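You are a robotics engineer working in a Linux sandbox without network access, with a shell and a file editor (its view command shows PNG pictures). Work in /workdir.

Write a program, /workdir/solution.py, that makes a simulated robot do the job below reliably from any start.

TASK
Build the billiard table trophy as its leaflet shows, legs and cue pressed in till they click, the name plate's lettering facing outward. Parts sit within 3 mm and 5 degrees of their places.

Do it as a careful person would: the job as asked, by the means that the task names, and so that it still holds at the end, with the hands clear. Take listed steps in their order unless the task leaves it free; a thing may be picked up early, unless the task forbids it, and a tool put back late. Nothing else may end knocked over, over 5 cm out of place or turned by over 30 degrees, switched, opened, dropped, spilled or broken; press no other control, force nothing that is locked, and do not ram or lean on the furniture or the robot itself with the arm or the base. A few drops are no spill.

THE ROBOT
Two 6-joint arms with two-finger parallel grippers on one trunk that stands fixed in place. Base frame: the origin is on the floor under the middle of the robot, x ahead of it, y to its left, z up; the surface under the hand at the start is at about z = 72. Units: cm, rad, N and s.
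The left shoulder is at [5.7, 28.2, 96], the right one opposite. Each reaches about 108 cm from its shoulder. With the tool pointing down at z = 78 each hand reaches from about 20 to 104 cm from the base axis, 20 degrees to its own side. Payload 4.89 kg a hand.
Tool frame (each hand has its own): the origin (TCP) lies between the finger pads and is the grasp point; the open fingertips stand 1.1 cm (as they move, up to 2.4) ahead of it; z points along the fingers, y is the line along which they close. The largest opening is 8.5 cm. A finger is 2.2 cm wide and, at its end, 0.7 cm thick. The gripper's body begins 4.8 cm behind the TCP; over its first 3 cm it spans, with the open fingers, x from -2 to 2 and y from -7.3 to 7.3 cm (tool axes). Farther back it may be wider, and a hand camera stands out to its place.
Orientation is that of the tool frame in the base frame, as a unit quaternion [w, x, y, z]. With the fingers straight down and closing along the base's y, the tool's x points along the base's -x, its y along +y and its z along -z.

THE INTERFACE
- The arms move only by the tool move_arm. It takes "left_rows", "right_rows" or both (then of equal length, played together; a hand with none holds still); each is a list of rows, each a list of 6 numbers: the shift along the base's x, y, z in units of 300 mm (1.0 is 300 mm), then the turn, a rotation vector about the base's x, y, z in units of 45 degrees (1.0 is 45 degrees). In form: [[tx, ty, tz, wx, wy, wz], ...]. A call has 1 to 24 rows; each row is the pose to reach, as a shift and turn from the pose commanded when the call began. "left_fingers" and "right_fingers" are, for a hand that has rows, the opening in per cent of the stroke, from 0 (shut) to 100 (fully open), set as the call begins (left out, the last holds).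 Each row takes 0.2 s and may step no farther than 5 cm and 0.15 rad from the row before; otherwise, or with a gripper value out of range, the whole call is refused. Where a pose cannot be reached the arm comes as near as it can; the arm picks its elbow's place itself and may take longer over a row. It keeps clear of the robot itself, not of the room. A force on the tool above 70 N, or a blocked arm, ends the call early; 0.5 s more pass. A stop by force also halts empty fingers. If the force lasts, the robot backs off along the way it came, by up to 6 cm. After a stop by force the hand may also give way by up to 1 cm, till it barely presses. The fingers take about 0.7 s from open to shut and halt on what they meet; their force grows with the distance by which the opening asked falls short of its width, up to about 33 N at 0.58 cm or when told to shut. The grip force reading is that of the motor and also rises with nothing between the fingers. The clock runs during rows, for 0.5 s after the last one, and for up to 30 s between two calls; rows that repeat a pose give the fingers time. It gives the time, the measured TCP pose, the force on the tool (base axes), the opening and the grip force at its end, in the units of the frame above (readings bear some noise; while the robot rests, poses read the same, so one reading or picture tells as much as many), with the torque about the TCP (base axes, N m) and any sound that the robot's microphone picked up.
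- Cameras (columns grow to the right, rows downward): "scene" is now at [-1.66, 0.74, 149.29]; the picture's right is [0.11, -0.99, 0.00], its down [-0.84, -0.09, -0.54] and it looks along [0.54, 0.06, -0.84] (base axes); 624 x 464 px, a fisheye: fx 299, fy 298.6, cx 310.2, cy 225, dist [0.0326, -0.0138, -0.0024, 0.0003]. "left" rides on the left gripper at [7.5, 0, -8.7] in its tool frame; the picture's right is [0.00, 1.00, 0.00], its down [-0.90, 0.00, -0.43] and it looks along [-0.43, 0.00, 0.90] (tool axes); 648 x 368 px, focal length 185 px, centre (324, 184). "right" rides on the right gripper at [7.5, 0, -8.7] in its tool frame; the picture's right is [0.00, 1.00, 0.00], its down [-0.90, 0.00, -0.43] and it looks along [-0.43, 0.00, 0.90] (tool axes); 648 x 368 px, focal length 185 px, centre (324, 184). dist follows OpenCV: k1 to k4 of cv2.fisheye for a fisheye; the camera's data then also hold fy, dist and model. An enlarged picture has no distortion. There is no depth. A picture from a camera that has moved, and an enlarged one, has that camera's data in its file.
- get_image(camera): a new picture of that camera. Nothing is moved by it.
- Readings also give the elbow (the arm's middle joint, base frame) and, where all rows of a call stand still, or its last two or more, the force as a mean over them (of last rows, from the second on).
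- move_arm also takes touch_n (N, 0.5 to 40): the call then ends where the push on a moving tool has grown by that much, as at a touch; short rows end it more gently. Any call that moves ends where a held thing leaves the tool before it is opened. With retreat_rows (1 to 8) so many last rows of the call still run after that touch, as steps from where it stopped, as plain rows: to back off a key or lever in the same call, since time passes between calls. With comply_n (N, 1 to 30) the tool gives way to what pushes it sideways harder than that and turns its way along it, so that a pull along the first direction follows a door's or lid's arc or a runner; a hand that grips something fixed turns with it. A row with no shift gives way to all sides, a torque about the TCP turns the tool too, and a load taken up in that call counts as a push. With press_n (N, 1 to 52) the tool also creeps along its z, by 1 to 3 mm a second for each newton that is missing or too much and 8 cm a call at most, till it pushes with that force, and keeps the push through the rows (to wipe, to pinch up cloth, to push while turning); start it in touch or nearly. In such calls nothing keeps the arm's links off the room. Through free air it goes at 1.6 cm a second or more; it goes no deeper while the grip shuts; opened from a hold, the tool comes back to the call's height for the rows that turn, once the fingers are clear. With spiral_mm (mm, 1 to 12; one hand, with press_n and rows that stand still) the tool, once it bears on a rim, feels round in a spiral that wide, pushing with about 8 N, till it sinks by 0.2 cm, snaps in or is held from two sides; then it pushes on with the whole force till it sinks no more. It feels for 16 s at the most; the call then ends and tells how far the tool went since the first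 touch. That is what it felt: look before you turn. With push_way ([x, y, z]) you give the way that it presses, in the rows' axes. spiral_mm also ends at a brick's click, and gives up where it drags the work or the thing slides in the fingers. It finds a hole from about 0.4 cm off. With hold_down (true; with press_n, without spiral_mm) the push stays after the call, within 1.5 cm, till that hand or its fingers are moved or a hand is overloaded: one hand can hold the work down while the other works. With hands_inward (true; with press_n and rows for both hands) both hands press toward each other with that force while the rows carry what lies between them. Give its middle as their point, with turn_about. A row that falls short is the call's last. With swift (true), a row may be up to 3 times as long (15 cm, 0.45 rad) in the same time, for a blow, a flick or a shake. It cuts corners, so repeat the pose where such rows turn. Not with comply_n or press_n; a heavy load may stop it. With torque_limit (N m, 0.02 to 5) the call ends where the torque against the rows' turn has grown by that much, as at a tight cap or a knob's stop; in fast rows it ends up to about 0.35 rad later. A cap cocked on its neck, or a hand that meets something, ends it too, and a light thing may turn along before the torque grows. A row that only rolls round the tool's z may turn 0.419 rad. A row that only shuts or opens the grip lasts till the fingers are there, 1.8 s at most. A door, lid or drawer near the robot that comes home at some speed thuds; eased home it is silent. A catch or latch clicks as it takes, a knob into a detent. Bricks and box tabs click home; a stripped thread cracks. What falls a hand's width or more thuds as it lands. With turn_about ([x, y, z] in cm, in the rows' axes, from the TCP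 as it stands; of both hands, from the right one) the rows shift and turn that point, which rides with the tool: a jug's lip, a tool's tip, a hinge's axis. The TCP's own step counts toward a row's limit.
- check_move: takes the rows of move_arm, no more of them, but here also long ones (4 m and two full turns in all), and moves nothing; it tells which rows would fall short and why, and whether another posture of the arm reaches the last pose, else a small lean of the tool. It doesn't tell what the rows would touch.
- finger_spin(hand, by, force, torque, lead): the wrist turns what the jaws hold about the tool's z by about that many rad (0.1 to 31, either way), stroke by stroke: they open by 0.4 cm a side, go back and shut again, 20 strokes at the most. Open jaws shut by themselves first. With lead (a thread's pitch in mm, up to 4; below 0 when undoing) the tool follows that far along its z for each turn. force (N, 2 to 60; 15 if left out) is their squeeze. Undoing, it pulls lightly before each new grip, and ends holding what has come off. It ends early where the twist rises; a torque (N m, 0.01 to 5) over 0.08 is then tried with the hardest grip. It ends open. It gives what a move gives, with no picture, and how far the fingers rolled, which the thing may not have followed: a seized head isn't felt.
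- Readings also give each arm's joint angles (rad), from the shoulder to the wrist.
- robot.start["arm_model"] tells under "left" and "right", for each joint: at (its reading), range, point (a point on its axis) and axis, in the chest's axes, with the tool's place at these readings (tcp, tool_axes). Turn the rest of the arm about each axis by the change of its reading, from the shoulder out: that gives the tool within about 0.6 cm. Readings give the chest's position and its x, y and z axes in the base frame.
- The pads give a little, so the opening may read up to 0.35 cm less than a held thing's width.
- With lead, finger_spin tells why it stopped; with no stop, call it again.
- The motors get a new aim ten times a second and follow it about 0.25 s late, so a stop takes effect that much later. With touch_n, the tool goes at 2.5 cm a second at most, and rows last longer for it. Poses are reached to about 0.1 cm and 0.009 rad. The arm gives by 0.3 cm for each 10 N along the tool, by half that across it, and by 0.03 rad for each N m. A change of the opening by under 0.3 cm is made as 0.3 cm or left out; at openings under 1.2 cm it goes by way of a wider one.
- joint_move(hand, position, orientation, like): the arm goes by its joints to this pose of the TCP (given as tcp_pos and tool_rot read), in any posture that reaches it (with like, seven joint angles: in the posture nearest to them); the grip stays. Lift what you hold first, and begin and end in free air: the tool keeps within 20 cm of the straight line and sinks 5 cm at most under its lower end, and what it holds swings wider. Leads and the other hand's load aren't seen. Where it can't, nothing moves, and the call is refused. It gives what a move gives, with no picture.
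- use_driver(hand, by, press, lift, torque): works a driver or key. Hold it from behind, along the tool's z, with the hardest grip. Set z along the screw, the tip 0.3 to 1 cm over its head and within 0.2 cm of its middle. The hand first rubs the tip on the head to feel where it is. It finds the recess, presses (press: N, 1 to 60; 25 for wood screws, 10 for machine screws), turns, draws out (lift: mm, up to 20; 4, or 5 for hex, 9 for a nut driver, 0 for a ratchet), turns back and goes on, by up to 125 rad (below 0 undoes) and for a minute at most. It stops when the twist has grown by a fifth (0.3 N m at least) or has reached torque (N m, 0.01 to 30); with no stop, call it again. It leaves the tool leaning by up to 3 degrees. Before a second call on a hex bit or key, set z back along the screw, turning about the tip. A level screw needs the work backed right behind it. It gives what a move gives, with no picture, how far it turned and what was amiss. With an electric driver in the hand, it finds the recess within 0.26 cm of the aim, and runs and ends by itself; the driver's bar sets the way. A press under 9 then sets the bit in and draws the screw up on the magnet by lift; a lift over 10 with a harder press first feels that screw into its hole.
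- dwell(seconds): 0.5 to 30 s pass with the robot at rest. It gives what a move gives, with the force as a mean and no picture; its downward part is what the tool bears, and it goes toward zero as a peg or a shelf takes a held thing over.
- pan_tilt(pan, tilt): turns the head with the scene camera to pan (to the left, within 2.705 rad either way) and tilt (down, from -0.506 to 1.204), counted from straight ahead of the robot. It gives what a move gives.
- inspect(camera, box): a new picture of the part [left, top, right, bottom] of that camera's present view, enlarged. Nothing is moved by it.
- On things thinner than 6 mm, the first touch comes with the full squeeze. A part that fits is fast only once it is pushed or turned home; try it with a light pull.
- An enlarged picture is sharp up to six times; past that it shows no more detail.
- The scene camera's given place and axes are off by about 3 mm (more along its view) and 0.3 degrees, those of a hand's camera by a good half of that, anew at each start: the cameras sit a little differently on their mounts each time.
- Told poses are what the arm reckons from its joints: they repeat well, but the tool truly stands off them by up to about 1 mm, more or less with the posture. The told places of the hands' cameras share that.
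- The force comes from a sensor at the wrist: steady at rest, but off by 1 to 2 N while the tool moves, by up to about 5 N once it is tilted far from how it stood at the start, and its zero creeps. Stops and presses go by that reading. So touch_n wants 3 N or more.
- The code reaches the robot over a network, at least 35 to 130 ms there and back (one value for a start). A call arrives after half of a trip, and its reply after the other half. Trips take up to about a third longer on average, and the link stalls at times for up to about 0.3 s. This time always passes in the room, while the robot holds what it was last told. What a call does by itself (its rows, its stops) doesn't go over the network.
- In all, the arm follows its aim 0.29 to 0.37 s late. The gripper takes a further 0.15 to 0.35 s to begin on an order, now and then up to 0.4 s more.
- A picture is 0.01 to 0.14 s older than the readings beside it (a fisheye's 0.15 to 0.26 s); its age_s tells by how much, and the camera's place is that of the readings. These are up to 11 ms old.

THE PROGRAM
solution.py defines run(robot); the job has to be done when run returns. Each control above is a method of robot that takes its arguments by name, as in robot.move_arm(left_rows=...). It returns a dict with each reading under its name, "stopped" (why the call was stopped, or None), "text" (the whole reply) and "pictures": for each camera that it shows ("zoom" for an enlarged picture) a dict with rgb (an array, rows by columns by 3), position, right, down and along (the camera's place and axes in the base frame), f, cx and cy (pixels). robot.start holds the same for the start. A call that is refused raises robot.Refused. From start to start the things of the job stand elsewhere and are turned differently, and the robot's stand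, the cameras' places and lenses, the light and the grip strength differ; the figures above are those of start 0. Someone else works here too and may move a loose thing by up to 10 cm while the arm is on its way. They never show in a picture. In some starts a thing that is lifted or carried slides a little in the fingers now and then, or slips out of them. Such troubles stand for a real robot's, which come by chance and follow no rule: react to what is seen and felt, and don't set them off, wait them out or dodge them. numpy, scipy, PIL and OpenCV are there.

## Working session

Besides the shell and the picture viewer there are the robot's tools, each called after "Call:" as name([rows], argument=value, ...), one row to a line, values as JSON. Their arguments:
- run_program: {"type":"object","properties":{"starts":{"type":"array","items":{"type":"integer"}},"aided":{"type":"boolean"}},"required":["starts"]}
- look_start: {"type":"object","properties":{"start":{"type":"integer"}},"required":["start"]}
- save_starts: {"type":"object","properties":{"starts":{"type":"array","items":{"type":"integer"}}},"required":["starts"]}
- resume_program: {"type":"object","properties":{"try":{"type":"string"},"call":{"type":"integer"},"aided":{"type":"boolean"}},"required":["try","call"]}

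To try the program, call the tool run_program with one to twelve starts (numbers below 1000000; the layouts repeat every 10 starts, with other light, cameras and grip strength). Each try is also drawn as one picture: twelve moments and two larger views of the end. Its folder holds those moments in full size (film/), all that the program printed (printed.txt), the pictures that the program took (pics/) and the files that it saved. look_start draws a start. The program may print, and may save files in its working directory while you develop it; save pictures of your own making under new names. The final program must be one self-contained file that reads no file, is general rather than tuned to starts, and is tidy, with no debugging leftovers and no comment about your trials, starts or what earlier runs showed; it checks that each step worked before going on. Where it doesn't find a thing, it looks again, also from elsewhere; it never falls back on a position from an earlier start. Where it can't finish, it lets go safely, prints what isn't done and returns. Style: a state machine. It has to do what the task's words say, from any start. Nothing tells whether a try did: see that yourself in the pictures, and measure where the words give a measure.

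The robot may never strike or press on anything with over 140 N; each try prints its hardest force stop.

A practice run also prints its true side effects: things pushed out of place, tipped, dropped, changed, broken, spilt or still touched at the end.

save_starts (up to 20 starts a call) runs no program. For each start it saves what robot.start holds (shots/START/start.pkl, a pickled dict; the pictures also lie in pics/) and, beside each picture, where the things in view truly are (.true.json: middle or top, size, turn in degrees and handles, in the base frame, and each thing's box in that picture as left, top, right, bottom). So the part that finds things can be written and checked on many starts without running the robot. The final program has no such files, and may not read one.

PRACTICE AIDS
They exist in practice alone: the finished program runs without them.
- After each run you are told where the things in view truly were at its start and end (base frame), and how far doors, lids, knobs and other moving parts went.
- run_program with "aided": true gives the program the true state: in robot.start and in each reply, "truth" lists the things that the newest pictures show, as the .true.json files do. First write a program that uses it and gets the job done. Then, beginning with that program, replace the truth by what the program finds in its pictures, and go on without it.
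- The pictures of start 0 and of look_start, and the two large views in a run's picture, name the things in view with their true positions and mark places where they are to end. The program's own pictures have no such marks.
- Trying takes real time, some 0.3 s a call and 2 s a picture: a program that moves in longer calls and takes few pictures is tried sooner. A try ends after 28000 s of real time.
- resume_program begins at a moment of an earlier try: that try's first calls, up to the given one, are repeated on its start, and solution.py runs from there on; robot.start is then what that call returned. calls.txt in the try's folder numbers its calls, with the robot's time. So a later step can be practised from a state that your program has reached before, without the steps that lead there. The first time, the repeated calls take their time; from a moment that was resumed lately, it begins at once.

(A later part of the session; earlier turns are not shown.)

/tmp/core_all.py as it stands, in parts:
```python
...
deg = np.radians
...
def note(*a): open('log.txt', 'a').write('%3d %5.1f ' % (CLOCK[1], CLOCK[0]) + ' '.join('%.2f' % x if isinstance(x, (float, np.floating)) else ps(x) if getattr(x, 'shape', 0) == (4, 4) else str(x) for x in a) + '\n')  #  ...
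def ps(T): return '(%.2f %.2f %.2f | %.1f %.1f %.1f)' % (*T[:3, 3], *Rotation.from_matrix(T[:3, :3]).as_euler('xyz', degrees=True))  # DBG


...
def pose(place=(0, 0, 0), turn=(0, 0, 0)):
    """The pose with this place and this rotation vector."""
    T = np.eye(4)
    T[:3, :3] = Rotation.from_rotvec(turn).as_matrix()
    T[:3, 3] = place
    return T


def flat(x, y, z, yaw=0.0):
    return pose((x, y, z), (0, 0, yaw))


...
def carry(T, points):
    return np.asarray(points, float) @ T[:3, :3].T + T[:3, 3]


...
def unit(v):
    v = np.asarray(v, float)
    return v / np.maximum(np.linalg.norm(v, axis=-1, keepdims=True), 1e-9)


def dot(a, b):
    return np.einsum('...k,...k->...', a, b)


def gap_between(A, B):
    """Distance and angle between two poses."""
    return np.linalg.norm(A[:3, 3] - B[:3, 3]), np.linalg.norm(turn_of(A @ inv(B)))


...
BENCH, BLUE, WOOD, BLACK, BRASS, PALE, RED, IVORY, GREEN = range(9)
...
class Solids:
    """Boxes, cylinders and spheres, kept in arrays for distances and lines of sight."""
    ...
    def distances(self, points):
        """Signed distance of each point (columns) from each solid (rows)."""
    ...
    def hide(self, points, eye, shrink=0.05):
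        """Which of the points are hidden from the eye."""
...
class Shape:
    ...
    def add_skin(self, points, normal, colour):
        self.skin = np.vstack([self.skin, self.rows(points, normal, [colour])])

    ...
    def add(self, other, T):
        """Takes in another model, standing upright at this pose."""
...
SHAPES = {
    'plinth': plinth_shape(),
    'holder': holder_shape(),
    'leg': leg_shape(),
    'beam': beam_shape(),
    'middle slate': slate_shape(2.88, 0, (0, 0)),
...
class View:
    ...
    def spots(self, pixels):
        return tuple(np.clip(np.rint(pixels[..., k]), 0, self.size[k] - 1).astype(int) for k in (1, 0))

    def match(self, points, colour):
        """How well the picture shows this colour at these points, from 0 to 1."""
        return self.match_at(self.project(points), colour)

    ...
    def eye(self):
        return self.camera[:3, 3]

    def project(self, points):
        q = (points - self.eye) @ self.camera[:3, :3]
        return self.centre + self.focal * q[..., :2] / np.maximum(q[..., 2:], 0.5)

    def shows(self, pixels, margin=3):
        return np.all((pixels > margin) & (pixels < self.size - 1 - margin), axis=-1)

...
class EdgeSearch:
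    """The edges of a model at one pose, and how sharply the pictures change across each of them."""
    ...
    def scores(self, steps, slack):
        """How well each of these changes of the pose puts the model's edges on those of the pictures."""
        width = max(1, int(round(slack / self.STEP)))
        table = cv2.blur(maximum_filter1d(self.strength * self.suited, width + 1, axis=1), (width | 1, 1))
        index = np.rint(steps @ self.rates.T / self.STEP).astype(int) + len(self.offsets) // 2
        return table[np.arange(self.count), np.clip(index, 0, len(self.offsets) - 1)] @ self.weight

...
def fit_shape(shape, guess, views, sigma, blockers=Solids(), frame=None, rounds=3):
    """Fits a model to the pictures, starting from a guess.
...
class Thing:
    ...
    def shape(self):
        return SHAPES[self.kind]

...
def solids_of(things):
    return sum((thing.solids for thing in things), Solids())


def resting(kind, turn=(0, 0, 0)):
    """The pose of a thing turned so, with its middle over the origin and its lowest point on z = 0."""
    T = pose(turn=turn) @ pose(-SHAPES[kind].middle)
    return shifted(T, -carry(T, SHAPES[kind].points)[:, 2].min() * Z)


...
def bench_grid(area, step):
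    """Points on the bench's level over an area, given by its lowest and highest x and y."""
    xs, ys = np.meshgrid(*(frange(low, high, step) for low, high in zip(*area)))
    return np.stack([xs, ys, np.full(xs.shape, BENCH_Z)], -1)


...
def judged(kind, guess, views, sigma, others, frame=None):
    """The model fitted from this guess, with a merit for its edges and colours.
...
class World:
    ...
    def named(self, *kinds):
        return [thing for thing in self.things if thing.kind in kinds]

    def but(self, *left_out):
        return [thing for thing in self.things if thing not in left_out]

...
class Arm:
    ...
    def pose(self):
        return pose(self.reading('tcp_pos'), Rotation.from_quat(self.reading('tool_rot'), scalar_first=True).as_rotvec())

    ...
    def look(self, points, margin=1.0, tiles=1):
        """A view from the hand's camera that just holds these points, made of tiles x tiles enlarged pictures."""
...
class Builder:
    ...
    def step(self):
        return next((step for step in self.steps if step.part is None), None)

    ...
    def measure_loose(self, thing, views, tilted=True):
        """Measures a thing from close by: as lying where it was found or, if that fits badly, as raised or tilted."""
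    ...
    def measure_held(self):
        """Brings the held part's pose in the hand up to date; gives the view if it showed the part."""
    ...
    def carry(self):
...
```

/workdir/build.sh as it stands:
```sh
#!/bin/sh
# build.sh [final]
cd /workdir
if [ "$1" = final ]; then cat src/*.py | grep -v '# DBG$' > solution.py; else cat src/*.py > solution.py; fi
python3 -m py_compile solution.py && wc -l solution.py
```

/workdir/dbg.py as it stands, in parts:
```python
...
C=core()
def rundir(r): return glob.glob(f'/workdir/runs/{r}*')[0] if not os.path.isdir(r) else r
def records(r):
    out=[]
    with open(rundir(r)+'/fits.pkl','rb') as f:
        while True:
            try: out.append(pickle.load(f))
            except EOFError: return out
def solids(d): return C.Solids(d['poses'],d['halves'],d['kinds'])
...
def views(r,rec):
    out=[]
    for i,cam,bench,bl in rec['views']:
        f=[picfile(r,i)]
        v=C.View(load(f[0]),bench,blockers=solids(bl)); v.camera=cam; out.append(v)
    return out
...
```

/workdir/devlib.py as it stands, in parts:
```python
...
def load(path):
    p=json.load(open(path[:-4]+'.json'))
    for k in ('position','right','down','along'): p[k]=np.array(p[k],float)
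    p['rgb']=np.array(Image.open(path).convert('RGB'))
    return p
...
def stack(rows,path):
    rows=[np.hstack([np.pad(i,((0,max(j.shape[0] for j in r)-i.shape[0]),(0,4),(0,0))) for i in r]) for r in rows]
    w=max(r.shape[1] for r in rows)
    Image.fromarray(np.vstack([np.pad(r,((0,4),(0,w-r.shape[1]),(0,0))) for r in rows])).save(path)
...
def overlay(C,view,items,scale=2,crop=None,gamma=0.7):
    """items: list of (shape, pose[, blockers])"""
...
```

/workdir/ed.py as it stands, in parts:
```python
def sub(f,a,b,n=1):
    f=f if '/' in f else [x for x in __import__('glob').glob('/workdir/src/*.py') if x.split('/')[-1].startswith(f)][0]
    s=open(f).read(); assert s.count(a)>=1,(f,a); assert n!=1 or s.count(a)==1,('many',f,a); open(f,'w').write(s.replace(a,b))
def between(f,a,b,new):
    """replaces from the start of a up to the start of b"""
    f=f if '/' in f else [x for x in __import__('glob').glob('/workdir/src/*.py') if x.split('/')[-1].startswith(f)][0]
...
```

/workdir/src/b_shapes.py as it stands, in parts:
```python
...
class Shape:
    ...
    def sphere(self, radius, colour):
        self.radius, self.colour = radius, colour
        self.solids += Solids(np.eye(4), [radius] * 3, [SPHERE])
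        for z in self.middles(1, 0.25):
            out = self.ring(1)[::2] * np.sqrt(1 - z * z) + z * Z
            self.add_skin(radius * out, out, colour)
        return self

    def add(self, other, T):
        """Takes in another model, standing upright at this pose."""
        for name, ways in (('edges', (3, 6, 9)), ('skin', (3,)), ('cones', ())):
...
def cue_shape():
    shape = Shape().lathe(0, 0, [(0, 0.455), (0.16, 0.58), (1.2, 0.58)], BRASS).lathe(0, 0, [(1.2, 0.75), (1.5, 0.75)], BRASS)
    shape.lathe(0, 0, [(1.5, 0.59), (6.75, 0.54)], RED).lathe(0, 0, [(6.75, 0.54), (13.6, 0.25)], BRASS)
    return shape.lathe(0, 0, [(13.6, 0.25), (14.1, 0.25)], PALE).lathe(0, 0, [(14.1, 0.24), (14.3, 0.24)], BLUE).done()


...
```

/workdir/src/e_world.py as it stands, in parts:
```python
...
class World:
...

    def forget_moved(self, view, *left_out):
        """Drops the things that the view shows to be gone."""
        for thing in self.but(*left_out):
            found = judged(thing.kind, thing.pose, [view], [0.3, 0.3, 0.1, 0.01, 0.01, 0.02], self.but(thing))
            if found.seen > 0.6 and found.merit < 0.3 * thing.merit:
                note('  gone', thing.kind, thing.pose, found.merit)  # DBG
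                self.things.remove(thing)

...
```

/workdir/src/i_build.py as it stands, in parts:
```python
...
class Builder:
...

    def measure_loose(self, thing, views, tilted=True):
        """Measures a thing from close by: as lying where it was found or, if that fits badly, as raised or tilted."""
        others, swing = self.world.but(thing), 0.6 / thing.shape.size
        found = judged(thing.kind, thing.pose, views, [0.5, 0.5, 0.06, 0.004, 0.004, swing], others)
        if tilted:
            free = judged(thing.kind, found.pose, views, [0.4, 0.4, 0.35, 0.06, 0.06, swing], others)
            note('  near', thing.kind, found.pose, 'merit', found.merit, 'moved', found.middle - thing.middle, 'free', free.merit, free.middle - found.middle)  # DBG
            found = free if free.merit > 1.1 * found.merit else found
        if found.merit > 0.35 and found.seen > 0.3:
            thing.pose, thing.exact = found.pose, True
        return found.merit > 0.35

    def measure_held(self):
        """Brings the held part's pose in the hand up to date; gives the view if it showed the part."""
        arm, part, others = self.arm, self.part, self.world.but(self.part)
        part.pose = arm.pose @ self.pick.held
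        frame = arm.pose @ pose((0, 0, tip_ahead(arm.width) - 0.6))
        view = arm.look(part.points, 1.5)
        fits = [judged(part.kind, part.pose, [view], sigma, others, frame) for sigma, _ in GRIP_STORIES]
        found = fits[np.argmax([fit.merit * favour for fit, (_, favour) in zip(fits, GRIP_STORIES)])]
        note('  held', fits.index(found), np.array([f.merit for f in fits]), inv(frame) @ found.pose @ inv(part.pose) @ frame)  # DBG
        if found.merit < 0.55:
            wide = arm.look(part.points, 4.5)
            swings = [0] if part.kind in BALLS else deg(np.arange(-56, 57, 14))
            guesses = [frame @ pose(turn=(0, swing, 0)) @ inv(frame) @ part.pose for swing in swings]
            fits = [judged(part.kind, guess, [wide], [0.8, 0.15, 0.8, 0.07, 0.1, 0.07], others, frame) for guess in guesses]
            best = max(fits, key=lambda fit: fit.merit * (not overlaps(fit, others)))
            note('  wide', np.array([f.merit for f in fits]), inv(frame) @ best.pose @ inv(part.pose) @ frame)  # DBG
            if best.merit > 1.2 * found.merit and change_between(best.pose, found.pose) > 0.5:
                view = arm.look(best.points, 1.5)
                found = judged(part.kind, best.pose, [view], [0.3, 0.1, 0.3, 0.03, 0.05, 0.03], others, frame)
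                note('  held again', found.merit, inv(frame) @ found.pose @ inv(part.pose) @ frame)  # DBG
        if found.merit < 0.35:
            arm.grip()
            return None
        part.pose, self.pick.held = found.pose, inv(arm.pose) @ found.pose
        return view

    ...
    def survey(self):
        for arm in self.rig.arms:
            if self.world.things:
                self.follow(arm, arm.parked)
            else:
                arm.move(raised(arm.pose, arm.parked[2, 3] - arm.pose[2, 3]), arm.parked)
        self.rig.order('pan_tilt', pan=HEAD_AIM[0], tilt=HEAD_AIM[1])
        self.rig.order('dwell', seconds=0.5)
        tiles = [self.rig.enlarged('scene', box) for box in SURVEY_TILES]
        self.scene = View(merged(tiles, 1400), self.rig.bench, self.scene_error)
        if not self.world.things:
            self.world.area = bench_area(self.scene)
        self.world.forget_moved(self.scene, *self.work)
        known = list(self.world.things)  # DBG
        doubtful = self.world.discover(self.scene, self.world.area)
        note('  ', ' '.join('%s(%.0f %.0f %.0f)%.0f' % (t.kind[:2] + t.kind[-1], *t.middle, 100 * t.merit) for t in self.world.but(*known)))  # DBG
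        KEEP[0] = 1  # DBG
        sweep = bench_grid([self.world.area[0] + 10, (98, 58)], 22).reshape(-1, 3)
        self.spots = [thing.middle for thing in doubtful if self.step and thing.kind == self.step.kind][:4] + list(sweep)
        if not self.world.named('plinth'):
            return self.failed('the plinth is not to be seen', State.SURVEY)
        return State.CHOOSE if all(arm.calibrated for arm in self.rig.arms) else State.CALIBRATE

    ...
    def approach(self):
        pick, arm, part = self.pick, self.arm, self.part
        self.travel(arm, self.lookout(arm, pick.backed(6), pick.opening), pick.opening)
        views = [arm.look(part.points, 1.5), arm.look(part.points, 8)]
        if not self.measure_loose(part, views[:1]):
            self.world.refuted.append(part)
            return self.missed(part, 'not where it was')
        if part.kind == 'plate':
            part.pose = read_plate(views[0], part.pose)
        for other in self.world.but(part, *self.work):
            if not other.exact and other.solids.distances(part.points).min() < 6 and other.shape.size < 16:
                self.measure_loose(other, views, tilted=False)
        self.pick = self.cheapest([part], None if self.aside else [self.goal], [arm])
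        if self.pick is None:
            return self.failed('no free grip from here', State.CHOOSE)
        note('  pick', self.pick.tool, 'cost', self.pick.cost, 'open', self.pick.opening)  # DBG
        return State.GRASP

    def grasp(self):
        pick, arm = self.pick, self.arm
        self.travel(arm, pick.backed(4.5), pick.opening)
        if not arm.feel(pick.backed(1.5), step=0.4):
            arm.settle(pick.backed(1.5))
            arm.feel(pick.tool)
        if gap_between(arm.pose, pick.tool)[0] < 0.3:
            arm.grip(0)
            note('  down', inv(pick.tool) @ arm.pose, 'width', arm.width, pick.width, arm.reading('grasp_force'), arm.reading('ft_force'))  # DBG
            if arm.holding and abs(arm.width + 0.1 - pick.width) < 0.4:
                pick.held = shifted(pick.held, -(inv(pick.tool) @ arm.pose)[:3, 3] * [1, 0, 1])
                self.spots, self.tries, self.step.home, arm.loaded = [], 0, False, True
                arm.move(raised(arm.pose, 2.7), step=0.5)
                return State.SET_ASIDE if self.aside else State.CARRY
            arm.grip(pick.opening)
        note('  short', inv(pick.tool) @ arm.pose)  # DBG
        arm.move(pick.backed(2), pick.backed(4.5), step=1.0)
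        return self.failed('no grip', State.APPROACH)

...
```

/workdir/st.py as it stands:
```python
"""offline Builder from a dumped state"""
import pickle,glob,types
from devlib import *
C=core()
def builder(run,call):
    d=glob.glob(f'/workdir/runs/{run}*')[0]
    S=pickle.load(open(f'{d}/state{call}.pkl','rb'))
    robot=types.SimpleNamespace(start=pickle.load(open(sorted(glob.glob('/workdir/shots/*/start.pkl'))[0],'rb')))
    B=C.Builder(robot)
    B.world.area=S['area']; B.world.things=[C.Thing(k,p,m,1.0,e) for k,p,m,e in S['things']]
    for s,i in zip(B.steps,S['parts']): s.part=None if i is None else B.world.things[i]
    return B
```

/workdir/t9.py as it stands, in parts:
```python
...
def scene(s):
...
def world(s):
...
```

View /tmp/m.png

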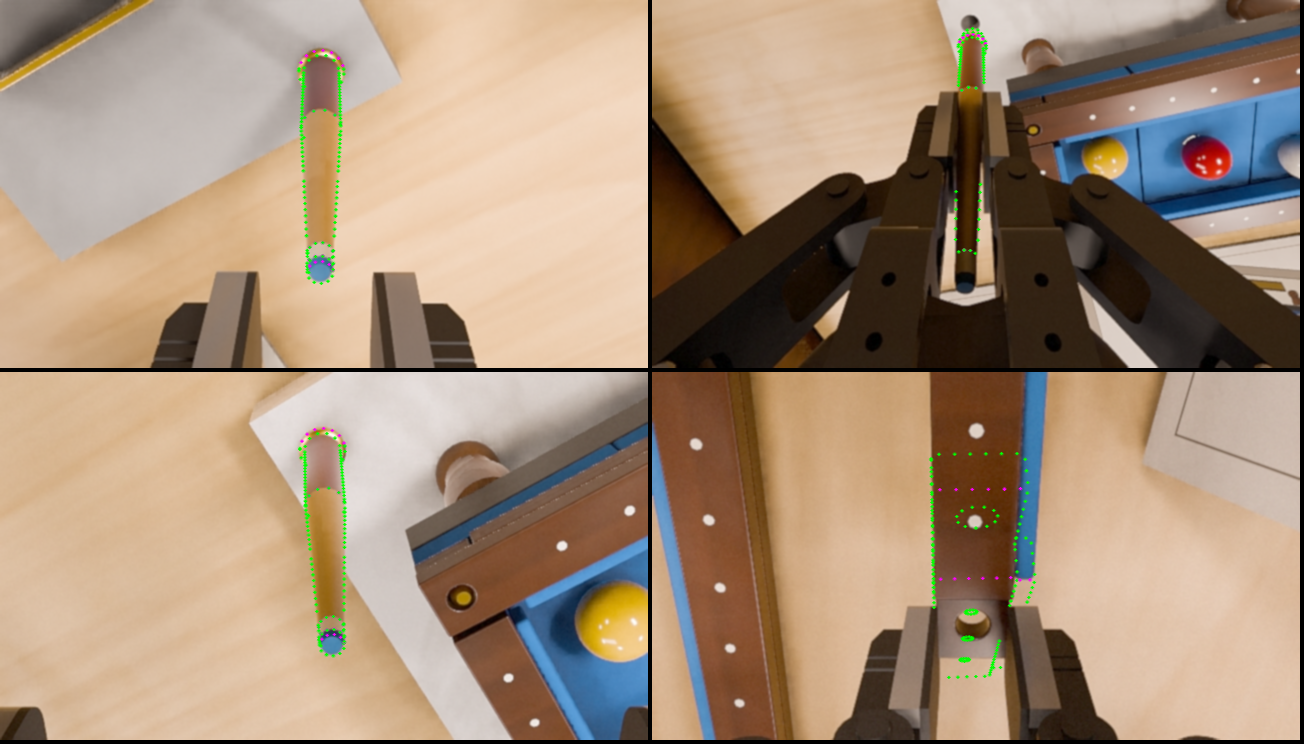

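```bash
cd /workdir; cat > t16.py <<'EOF'
from dbg import *
import sys
names='BENCH BLUE WOOD BLACK BRASS PALE RED IVORY GREEN'.split()
for run in ['016_start0','016_start1','016_start2','016_start4']:
    R=[x for x in records(run) if x['kind']=='cue']
    seen=set()
    for rec in R:
        if rec['call'] in seen: continue
        seen.add(rec['call'])
        try: v=views(run,rec)[0]
        except Exception as e: continue
        S=C.SHAPES['cue']; T=rec['pose']
        sk=S.skin; P=C.carry(T,sk[:,:3]); N=sk[:,3:6]@T[:3,:3].T
        sh=(C.dot(N,C.unit(v.eye-P))>0.2)&v.shows(v.project(P))&~(solids(rec['blockers'])+v.blockers).hide(P+0.2*C.unit(v.eye-P),v.eye)
        out=[]
        for nm,m in (('butt',(sk[:,2]>1.6)&(sk[:,2]<6.7)),('shaft',(sk[:,2]>6.8)&(sk[:,2]<13.5))):
            m=m&sh
            if m.sum()<3: out.append(nm+' -'); continue
            px=v.image[v.spots(v.project(P[m]))]; f=np.log(px/v.bench+0.04); f=np.column_stack([f[:,0]-f[:,1],f[:,2]-f[:,1],f[:,1]])
            out.append('%s %s W%.2f R%.2f B%.2f K%.2f'%(nm,np.round(np.median(f,0),2),*[v.match(P[m],c).mean() for c in (C.WOOD,C.RED,C.BRASS,C.BLACK)]))
        print(run[-1],rec['call'],' | '.join(out))
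EOF
python3 t16.py; sed -n '/^38[0-9] /p;/^39[0-9] /p' runs/016_start0/log.txt
```

```text
0 586 butt [ 0.23  0.13 -0.86] W0.99 R0.16 B0.31 K0.25 | shaft [ 0.19 -0.46 -0.27] W0.67 R0.15 B0.90 K0.27
0 595 butt [ 0.47  0.01 -1.2 ] W0.92 R0.64 B0.41 K0.24 | shaft [ 0.27 -0.64 -1.34] W0.81 R0.25 B0.62 K0.91
0 598 butt [ 0.47 -0.68 -1.04] W0.99 R0.30 B0.32 K0.20 | shaft [ 0.49 -1.   -2.12] W0.98 R0.37 B0.37 K0.40
0 599 butt [ 0.54 -0.76 -2.44] W1.00 R0.32 B0.16 K0.42 | shaft [ 0.47 -0.77 -2.07] W0.91 R0.25 B0.30 K0.45
0 607 butt [ 0.38 -0.1  -1.09] W1.00 R0.40 B0.34 K0.25 | shaft [ 0.52 -0.97 -2.18] W0.96 R0.37 B0.34 K0.37
0 608 butt [ 0.58 -0.84 -2.29] W1.00 R0.38 B0.16 K0.35 | shaft [ 0.45 -0.59 -2.05] W0.93 R0.29 B0.32 K0.46
0 617 butt [ 0.2   0.03 -0.52] W0.98 R0.09 B0.27 K0.17 | shaft [ 0.23 -0.5  -0.46] W0.59 R0.14 B0.76 K0.18
0 651 butt - | shaft -
1 198 butt - | shaft -
1 613 butt [ 0.31  0.19 -1.24] W1.00 R0.39 B0.47 K0.37 | shaft [ 0.15 -0.36 -0.35] W0.50 R0.10 B0.77 K0.21
1 621 butt [ 0.41  0.04 -1.39] W0.99 R0.51 B0.47 K0.44 | shaft [ 0.34 -1.05 -1.82] W0.86 R0.27 B0.66 K0.65
1 624 butt [ 0.44 -0.61 -1.18] W0.99 R0.31 B0.40 K0.30 | shaft [ 0.41 -0.47 -2.49] W0.86 R0.36 B0.45 K0.69
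1 629 butt [ 0.43 -0.17 -1.31] W1.00 R0.41 B0.41 K0.37 | shaft [ 0.38 -0.34 -2.57] W0.82 R0.37 B0.46 K0.76
1 640 butt [ 0.21  0.09 -0.6 ] W1.00 R0.11 B0.27 K0.19 | shaft [ 0.23 -0.82 -0.43] W0.54 R0.14 B0.81 K0.17
1 670 butt - | shaft -
2 520 butt [ 0.55  0.13 -1.81] W0.81 R0.90 B0.38 K0.25 | shaft -
2 602 butt [ 0.25  0.15 -1.21] W1.00 R0.28 B0.48 K0.57 | shaft [ 0.2  -0.59 -0.61] W0.61 R0.18 B0.96 K0.33
2 611 butt [ 0.59 -0.07 -1.43] W0.70 R0.88 B0.29 K0.21 | shaft [ 0.24 -0.55 -1.6 ] W0.56 R0.20 B0.55 K0.94
2 614 butt [ 0.38 -0.74 -1.17] W0.99 R0.24 B0.39 K0.34 | shaft [ 0.26 -0.25 -2.36] W0.64 R0.30 B0.43 K0.87
2 615 butt [ 0.42 -0.27 -2.67] W0.87 R0.44 B0.45 K0.90 | shaft [ 0.35 -0.36 -2.33] W0.83 R0.33 B0.46 K0.71
2 622 butt [ 0.31 -0.04 -1.2 ] W0.98 R0.25 B0.39 K0.37 | shaft [ 0.25 -0.23 -2.22] W0.61 R0.27 B0.43 K0.88
2 630 butt [ 0.14  0.13 -0.62] W1.00 R0.08 B0.29 K0.33 | shaft [ 0.22 -0.59 -0.62] W0.59 R0.15 B0.80 K0.26
2 661 butt - | shaft -
4 176 butt - | shaft -
4 662 butt [ 0.27  0.15 -1.17] W0.97 R0.31 B0.47 K0.39 | shaft [ 0.22 -0.57 -0.44] W0.81 R0.20 B0.95 K0.36
4 671 butt [ 0.42 -0.02 -1.31] W0.69 R0.61 B0.26 K0.18 | shaft [ 0.25 -0.74 -1.5 ] W0.52 R0.18 B0.59 K0.93
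4 674 butt [ 0.32 -0.37 -1.05] W1.00 R0.22 B0.32 K0.27 | shaft [ 0.44 -0.44 -2.62] W0.89 R0.35 B0.39 K0.77
4 682 butt [ 0.27 -0.01 -1.07] W1.00 R0.23 B0.33 K0.32 | shaft [ 0.43 -0.38 -2.76] W0.90 R0.38 B0.41 K0.82
4 683 butt [ 0.48 -0.56 -2.5 ] W0.91 R0.34 B0.31 K0.79 | shaft [ 0.38 -0.27 -2.7 ] W0.91 R0.44 B0.46 K0.73
4 692 butt [ 0.15  0.08 -0.4 ] W1.00 R0.07 B0.33 K0.32 | shaft [ 0.23 -0.47 -0.5 ] W0.64 R0.16 B0.75 K0.21
4 723 butt - | shaft -
381 623.1   work q 0.89 moved (0.04 -0.01 0.00 | -0.0 -0.0 -0.0)
381 623.1   placed (0.05 -0.03 0.12 | 0.1 -0.5 0.0) merit 0.80 [-0.05  0.03  0.08 -0.05  0.02  0.15]
381 623.1 == CHOOSE right rail
381 623.1   pick right short rail (89.62 -15.22 74.68 | -180.0 0.0 98.4) cost 0.83
381 623.1 == APPROACH 
385 633.5   near short rail (89.58 -15.35 72.02 | -0.1 0.2 -81.8) merit 0.85 moved [ 0.16 -0.11  0.02] free 0.85 [-0.01  0.02  0.05]
385 633.5   pick (89.78 -15.33 74.69 | -179.9 0.0 98.2) cost 0.90 open 2.86
385 633.5 == GRASP 
392 644.7   down (0.03 -0.07 -0.04 | -0.2 -0.3 0.1) width 1.60 1.96 32.50 [-0.3, -0.4, 0.2]
393 646.9 == CARRY 
394 646.9   held 2 [0.11 0.13 0.15] (0.25 0.18 -0.07 | 3.0 3.7 0.8)
395 646.9   wide [0.19 0.27 0.26 0.2  0.22 0.19 0.42 0.19 0.27] (0.08 0.09 1.51 | 4.3 37.8 3.1)
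396 646.9   held again 0.28 (0.07 0.09 1.47 | 4.3 38.0 3.2)
397 648.5 !! not to be made out in the hand
397 648.5 == SET_ASIDE 
```

```bash
cd /workdir; grep -h " down " runs/016*/log.txt runs/012*/log.txt | awk '{for(i=1;i<=NF;i++) if($i=="width") print $(i+2), $(i+1)}' | sort -n | awk '{a[$1]=a[$1]" "$2} END{for(k in a) print k":"a[k]}' | sort -n; sed -n 383,398p runs/016_start0/calls.txt | cut -c1-220; python3 ov.py 016_start0:385:short:0 016_start0:394:short:0 016_start0:395:short 016_start1:551:red:0 016_start1:559:red:0
```

```text
0.95: 0.99 1.00 1.01 1.01
1.80: 1.79 1.79 1.80 1.80 1.80 1.80 1.80 1.81 1.81 1.81 1.81
1.96: 1.60 1.99 1.99 1.99 1.99 2.00 2.00 2.00 2.00 2.01 2.01
2.16: 2.20 2.20 2.20 2.20 2.20 2.21 2.21 2.21 2.21 2.21 2.21
2.20: 2.16 2.16 2.16 2.16 2.16 2.16 2.16 2.18 2.20 2.20 2.20 2.20 2.21 2.21 2.21 2.21
2.27: 2.24 2.27 2.27 2.28 2.28 2.28 2.28 2.28 2.28 2.28 2.28 2.28 2.28 2.29 2.29 2.29 2.29 2.29 2.29 2.31 2.31 2.31 2.31
5.76: 5.80 5.80 5.80 5.80 5.81
5.96: 5.98 5.98 6.00 6.00 6.00 6.01 6.01 6.01 6.01 6.01 6.01 6.01
8.00: 7.99 8.00 8.00 8.00
383 633.5 s move_arm
384 633.6 s inspect
385 633.7 s inspect
386 635.0 s move_arm
387 637.4 s move_arm
388 638.6 s move_arm
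389 639.8 s move_arm
390 640.9 s move_arm
391 643.3 s move_arm
392 644.7 s move_arm
393 646.9 s move_arm
394 647.0 s inspect
395 647.2 s inspect
396 647.5 s inspect
397 648.5 s move_arm
398 653.2 s move_arm
016_start0:385:short:0 q 0.90 seen 1.00 shown 1.00 c1:18:1.00 c2:46:0.99
016_start0:394:short:0 q 0.27 seen 0.76 shown 0.83 c1:9:0.58 c2:44:0.64
016_start0:395:short q 0.63 seen 0.64 shown 0.89 c1:14:0.45 c2:43:0.72
016_start1:551:red:0 q 0.88 seen 1.00 shown 1.00 c6:64:0.99
016_start1:559:red:0 q 0.69 seen 1.00 shown 1.00 c6:64:0.92
```

View /tmp/m.png

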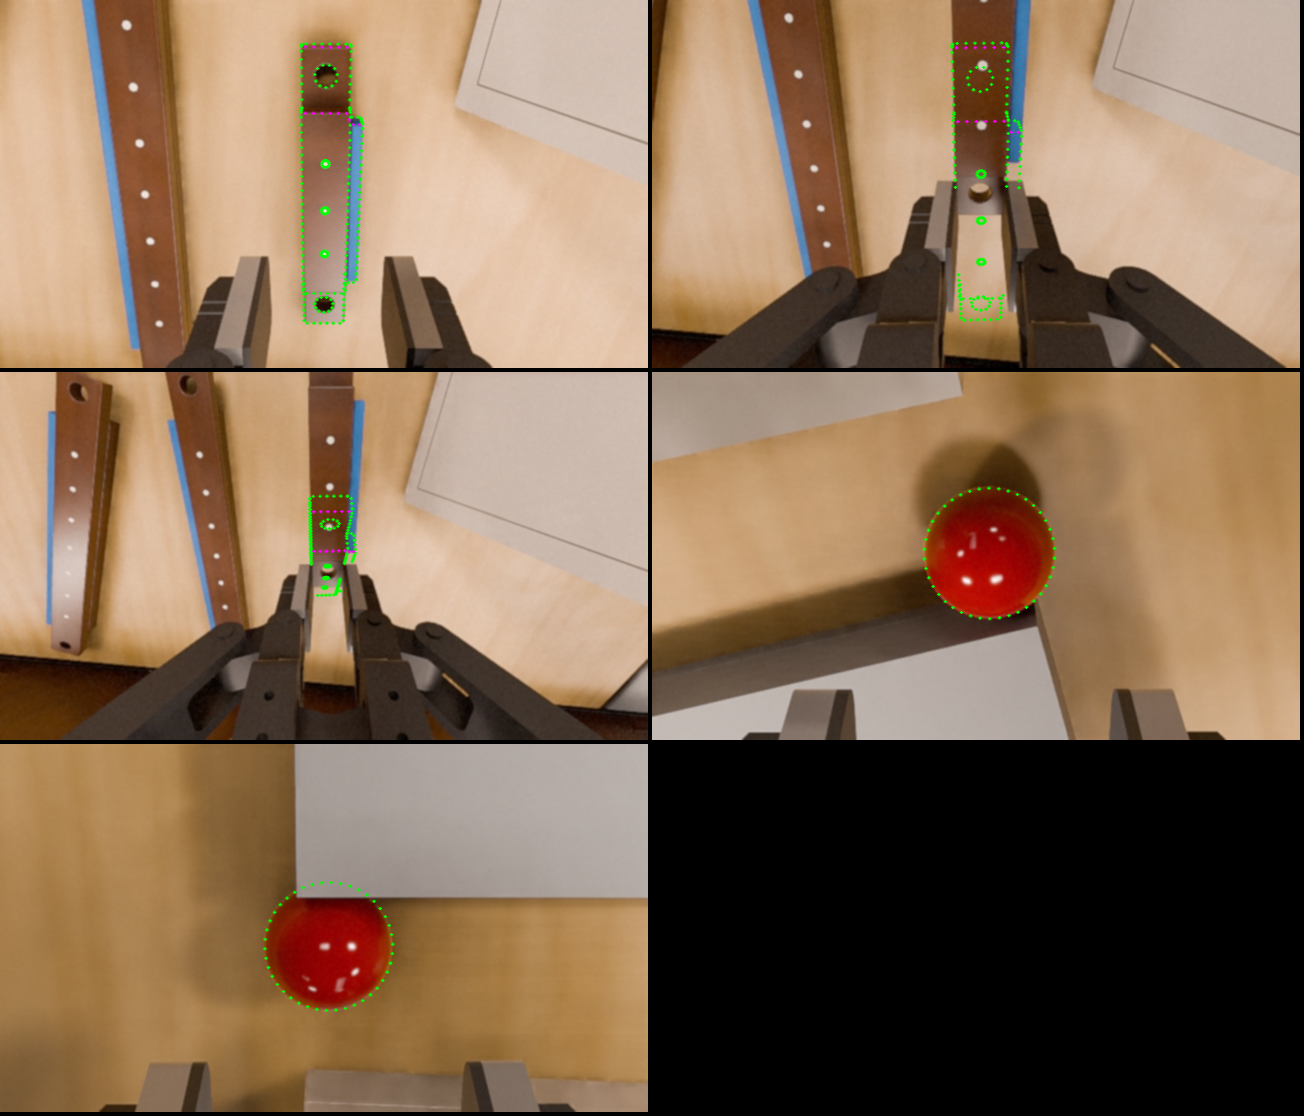

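```bash
cd /workdir; cat > t17.py <<'EOF'
from dbg import *
import pickle
run='016_start1'
S=pickle.load(open(rundir(run)+'/state548.pkl','rb'))
for k,p,m,e in S['things']:
    if k in('holder','plinth','red ball'): print(k,C.ps(p),m,e)
ims=[]
R=records(run)
print([(x['call'],C.ps(x['pose'])) for x in R if x['kind']=='holder'])
for call in (551,559):
    rec=[x for x in R if x['call']==call][0]
    v=views(run,rec)[0]
    ims.append(overlay(C,v,[(C.SHAPES[k],p,C.Solids()) for k,p,m,e in S['things'] if k in('holder','plinth')]+[(C.SHAPES['red ball'],rec['pose'],C.Solids())],1))
stack([ims],'/tmp/m.png')
EOF
python3 t17.py; ls runs/016_start1 | head -50; grep -il holder runs/016_start1/* 2>/dev/null
```

```text
plinth (67.26 4.89 71.99 | -0.3 0.2 -92.6) 0.8228790748152346 True
holder (73.03 29.33 72.06 | -0.1 0.1 -89.9) 0.8102342572118446 True
red ball (60.16 20.55 72.97 | 0.0 0.0 -0.2) 0.9613360856300361 False
[(131, '(72.98 28.71 72.08 | -0.0 0.1 -90.0)'), (198, '(73.05 28.75 72.08 | 0.0 0.1 -90.1)'), (363, '(73.03 29.33 72.06 | -0.1 0.1 -89.9)')]
calls.txt
film
film.png
fits.pkl
log.txt
pics
printed.txt
solution.py
start.pkl
state127.pkl
state154.pkl
state195.pkl
state218.pkl
state264.pkl
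state28.pkl
state294.pkl
state329.pkl
state358.pkl
state386.pkl
state416.pkl
state446.pkl
state472.pkl
state494.pkl
state51.pkl
state523.pkl
state548.pkl
state580.pkl
state610.pkl
state640.pkl
state665.pkl
state88.pkl
runs/016_start1/fits.pkl
runs/016_start1/solution.py
runs/016_start1/state127.pkl
runs/016_start1/state154.pkl
runs/016_start1/state195.pkl
runs/016_start1/state218.pkl
runs/016_start1/state264.pkl
runs/016_start1/state28.pkl
runs/016_start1/state294.pkl
runs/016_start1/state329.pkl
runs/016_start1/state358.pkl
runs/016_start1/state386.pkl
runs/016_start1/state416.pkl
runs/016_start1/state446.pkl
runs/016_start1/state472.pkl
runs/016_start1/state494.pkl
runs/016_start1/state51.pkl
runs/016_start1/state523.pkl
runs/016_start1/state548.pkl
runs/016_start1/state580.pkl
runs/016_start1/state610.pkl
runs/016_start1/state640.pkl
runs/016_start1/state665.pkl
runs/016_start1/state88.pkl
```

View /tmp/m.png

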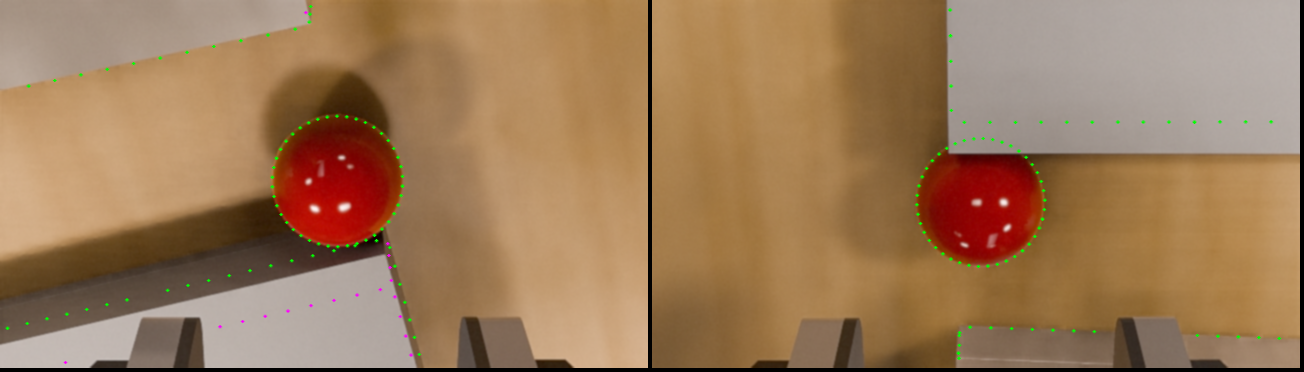

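```bash
cd /workdir; python3 ov.py 016_start1:363:holder:0:0 016_start1:363:holder:0:1 016_start1:131:holder:0:1 016_start1:198:holder:0:1
```

```text
016_start1:363:holder:0:0 q 0.78 seen 0.40 shown 0.14 c5:9:1.00
016_start1:363:holder:0:1 q 0.78 seen 0.40 shown 0.42 c5:27:0.96
016_start1:131:holder:0:1 q 0.96 seen 0.25 shown 0.19 c5:12:1.00
016_start1:198:holder:0:1 q 0.99 seen 0.22 shown 0.23 c5:15:0.79
```

View /tmp/m.png

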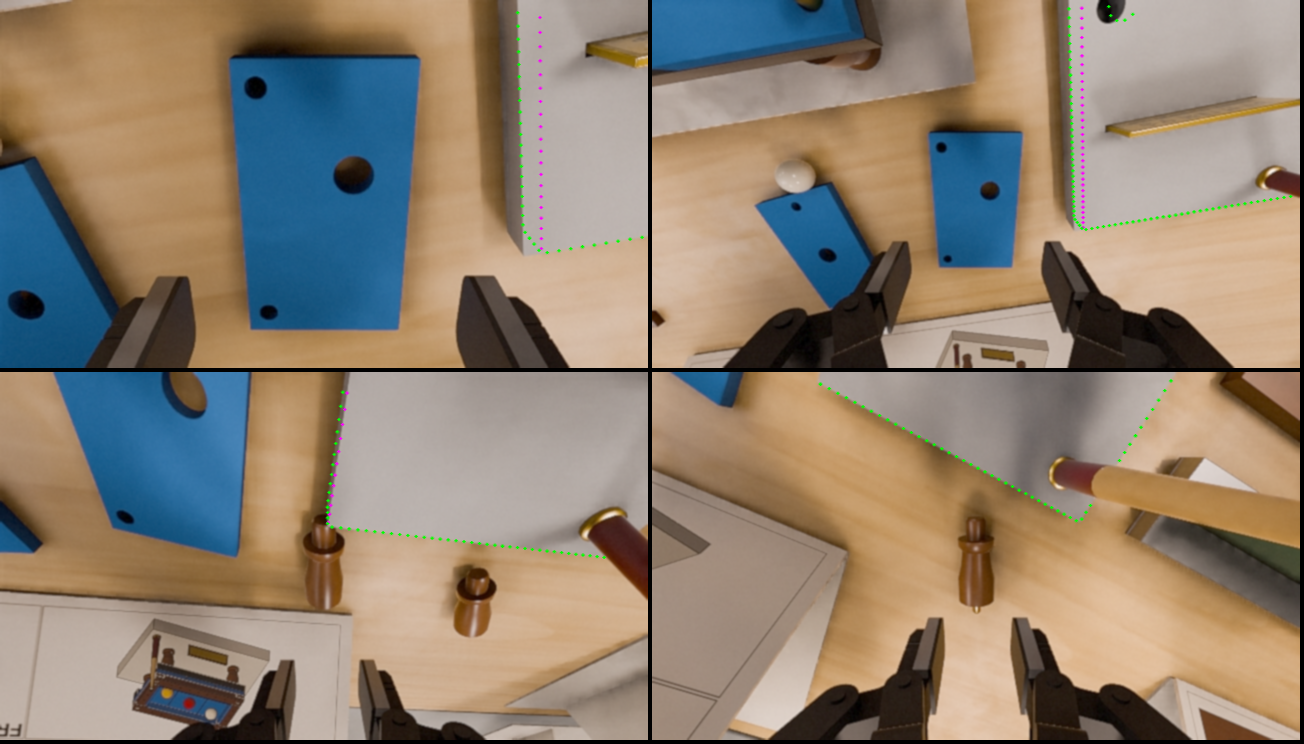

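```bash
cd /workdir; cat > t18.py <<'EOF'
from dbg import *
run='016_start1'
R=records(run)
rec=[x for x in R if x['call']==363 and x['kind']=='holder'][0]
vs=views(run,rec); S=C.SHAPES['holder']; bl=solids(rec['blockers'])
print('guess',C.ps(rec['guess']))
for dy in (-0.6,-0.3,0,0.3,0.6):
    g=C.flat(73.03,28.73+dy,72.0,C.deg(-90))
    for sg in (1,0.3):
        f=C.fit_shape(S,g,vs,np.array(rec['sigma'])*[sg,sg,1,1,1,sg],bl)
        e=C.EdgeSearch(S,f.pose,vs,bl,C.pose(C.carry(f.pose,S.middle)),np.full(6,1e-4))
        print(dy,sg,C.ps(f.pose),'q %.2f'%f.quality,'score %.3f'%(e.scores(np.zeros((1,6)),1)[0]/e.weight.sum()))
EOF
python3 t18.py
```

```text
guess (73.01 28.89 72.08 | -0.0 0.1 -90.2)
-0.6 1 (73.04 29.34 72.02 | 0.0 -0.0 -90.0) q 0.78 score 0.540
-0.6 0.3 (73.07 27.93 71.99 | -0.1 -0.2 -90.2) q 0.76 score 0.495
-0.3 1 (73.04 29.34 72.01 | 0.0 -0.0 -90.0) q 0.78 score 0.540
-0.3 0.3 (73.09 27.94 71.98 | -0.1 -0.2 -90.2) q 0.76 score 0.494
0 1 (73.04 29.34 72.01 | 0.0 -0.0 -90.0) q 0.78 score 0.540
0 0.3 (73.04 28.74 72.03 | -0.0 0.0 -90.0) q 0.96 score 0.458
0.3 1 (73.04 29.34 72.01 | 0.0 -0.0 -90.0) q 0.78 score 0.540
0.3 0.3 (73.04 29.34 72.02 | 0.0 -0.0 -90.0) q 0.78 score 0.540
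0.6 1 (73.04 29.34 72.01 | 0.0 -0.0 -90.0) q 0.78 score 0.540
0.6 0.3 (73.04 29.34 72.01 | 0.0 -0.0 -90.0) q 0.78 score 0.540
```

```bash
cd /workdir; python3 - <<'EOF'
import re,glob,numpy as np
q=[];mv=[]
for f in glob.glob('runs/016*/log.txt'):
    for l in open(f):
        if ' work q' in l:
            v=[float(x) for x in re.findall(r'-?\d+\.\d*',l[l.index('work q'):])]
            q.append(v[0]); mv.append(v[1:])
            if np.abs(v[1:4]).max()>0.12: print(f,l.strip())
q=np.array(q);mv=np.abs(mv);print(len(q),np.percentile(q,[0,5,25,50,95]),np.percentile(mv,[50,95,100],axis=0))
EOF
cat ed.py
```

```text
runs/016_start4/log.txt 45 111.5   work q 0.98 moved (-0.06 -0.17 -0.08 | -0.1 -0.1 0.0)
runs/016_start4/log.txt 230 374.4   work q 0.96 moved (0.09 0.19 0.01 | 0.0 -0.1 -0.1)
runs/016_start4/log.txt 289 469.9   work q 0.93 moved (-0.08 -0.14 -0.02 | -0.1 0.0 0.2)
runs/016_start4/log.txt 315 511.6   work q 0.91 moved (0.10 0.16 -0.04 | -0.1 -0.2 -0.1)
runs/016_start4/log.txt 480 755.0   work q 0.80 moved (-0.08 -0.16 0.02 | -0.0 0.2 0.1)
runs/016_start0/log.txt 47 114.4   work q 0.98 moved (-0.04 -0.16 -0.04 | -0.1 -0.1 -0.1)
runs/016_start0/log.txt 232 404.4   work q 0.92 moved (0.06 0.18 0.02 | -0.1 -0.2 0.1)
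runs/016_start0/log.txt 263 456.1   work q 0.93 moved (-0.04 -0.16 -0.05 | -0.0 -0.0 -0.1)
runs/016_start0/log.txt 314 526.3   work q 0.92 moved (0.05 0.19 0.06 | 0.1 -0.1 0.0)
runs/016_start0/log.txt 345 572.9   work q 0.90 moved (-0.06 -0.14 -0.03 | -0.1 0.0 0.0)
runs/016_start0/log.txt 423 679.8   work q 0.90 moved (0.05 0.18 0.10 | 0.1 0.0 0.0)
runs/016_start0/log.txt 504 807.1   work q 0.78 moved (-0.11 -0.18 -0.06 | 0.1 -0.1 -0.1)
242 [0.73   0.76   0.84   0.9    0.9795] [[0.01   0.02   0.02   0.     0.     0.    ]
 [0.0695 0.119  0.06   0.2    0.2    0.1   ]
 [0.11   0.19   0.1    0.3    0.3    0.3   ]]
def sub(f,a,b,n=1):
    f=f if '/' in f else [x for x in __import__('glob').glob('/workdir/src/*.py') if x.split('/')[-1].startswith(f)][0]
    s=open(f).read(); assert s.count(a)>=1,(f,a); assert n!=1 or s.count(a)==1,('many',f,a); open(f,'w').write(s.replace(a,b))
def between(f,a,b,new):
    """replaces from the start of a up to the start of b"""
    f=f if '/' in f else [x for x in __import__('glob').glob('/workdir/src/*.py') if x.split('/')[-1].startswith(f)][0]
    s=open(f).read(); assert s.count(a)==1,(f,a,s.count(a)); i=s.index(a); j=s.index(b,i+1) if b else len(s); open(f,'w').write(s[:i]+new+s[j:])
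```

```bash
cd /workdir; cat > /tmp/e1.py <<'EOF'
from ed import *
sub('b',"[(1.5, 0.59), (6.75, 0.54)], RED)","[(1.5, 0.59), (6.75, 0.54)], WOOD)")
sub('b',"""            self.add_skin(radius * out, out, colour)
        return self
""","""            self.add_skin(radius * out, out, colour)
        poles = np.vstack([np.eye(3), -np.eye(3)])
        self.add_skin(radius * poles, poles, colour)
        return self
""")
between('i',"    def measure_loose(self","    def measure_held(self",'''    def measure_loose(self, thing, views, tilted=True):
        """Measures a thing from close by: as lying where it was found or, if that fits badly, as raised or tilted."""
        others, swing = self.world.but(thing), 1.2 / thing.shape.size
        fits = [judged(thing.kind, thing.pose, views, [slack, slack, 0.06, 0.004, 0.004, slack * swing], others) for slack in (0.15, 0.5)]
        found = max(fits, key=lambda fit: fit.merit)
        if tilted:
            free = judged(thing.kind, found.pose, views, [0.4, 0.4, 0.35, 0.06, 0.06, 0.5 * swing], others)
            note('  near', thing.kind, found.pose, 'merit', found.merit, 'moved', found.middle - thing.middle, 'free', free.merit, free.middle - found.middle)  # DBG
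            found = free if free.merit > 1.1 * found.merit else found
        if found.merit > 0.35:
            thing.pose, thing.exact = found.pose, True
        return found.merit > 0.35

    def still_there(self):
        """Whether the part between the open fingers lies as it did when the grip was planned."""
        part = self.part
        found = judged(part.kind, part.pose, [self.arm.look(part.points, 1.5)], [0.2, 0.2, 0.1, 0.02, 0.02, 0.02], self.world.but(part))
        note('  there', found.merit, found.seen, found.middle - part.middle)  # DBG
        return found.merit > 0.3 and np.linalg.norm(found.middle - part.middle) < 0.5

''')
sub('i',"if not other.exact and other.solids.distances(part.points).min() < 6 and other.shape.size < 16:","if other.solids.distances(part.points).min() < (3 if other.exact else 6) and other.shape.size < 16:")
sub('i',"if gap_between(arm.pose, pick.tool)[0] < 0.3:","if gap_between(arm.pose, pick.tool)[0] < 0.3 and self.still_there():")
sub('i',"abs(arm.width + 0.1 - pick.width) < 0.4","abs(arm.width - pick.width) < 0.3")
between('i',"        sweep = bench_grid(","        if not self.world.named('plinth'):","""        self.spots = [thing.middle for thing in doubtful if self.step and thing.kind == self.step.kind][:4]
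        self.spots += self.world.sweep(self.scene.eye)
""")
sub('e',"    def forget_moved(self",'''    def sweep(self, eye):
        """Spots that cover the bench; first those with the most that is hidden from the eye."""
        corners, solids = [self.area[0] + 10, (98, 58)], solids_of(self.things)
        points = bench_grid(corners, 2.0).reshape(-1, 3) + Z
        hidden = points[solids.hide(points, eye) & (solids.distances(points).min(0, initial=9) > 0.5)]
        return sorted(bench_grid(corners, 22).reshape(-1, 3), key=lambda spot: -np.sum(np.abs(hidden - spot).max(1) < 11))

    def forget_moved(self''')
EOF
python3 /tmp/e1.py 2>&1 || PYTHONPATH=. python3 /tmp/e1.py; ./build.sh; cat > t19.py <<'EOF'
from st import *
import time
B=builder('016_start4',[int(f.split('state')[-1][:-4]) for f in sorted(glob.glob('runs/016_start4/state5*.pkl'))][0])
t=time.time();print(np.round(B.world.sweep(np.array([0,0,149.]))),time.time()-t)
print(C.SHAPES['red ball'].low,C.SHAPES['red ball'].high,C.resting('red ball')[:3,3])
EOF
python3 t19.py
```

```text
2031 solution.py
[[ 80.  -6.  72.]
 [ 98.  -6.  72.]
 [ 98.  37.  72.]
 [ 98.  58.  72.]
 [ 80.  16.  72.]
 [ 98.  16.  72.]
 [ 80.  58.  72.]
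 [ 43. -27.  72.]
 [ 61. -27.  72.]
 [ 80. -27.  72.]
 [ 98. -27.  72.]
 [ 43.  -6.  72.]
 [ 61.  -6.  72.]
 [ 43.  16.  72.]
 [ 61.  16.  72.]
 [ 43.  37.  72.]
 [ 61.  37.  72.]
 [ 80.  37.  72.]
 [ 43.  58.  72.]
 [ 61.  58.  72.]] 0.02530527114868164
[-1.1 -1.1 -1.1] [1.1 1.1 1.1] [0.  0.  1.1]
```

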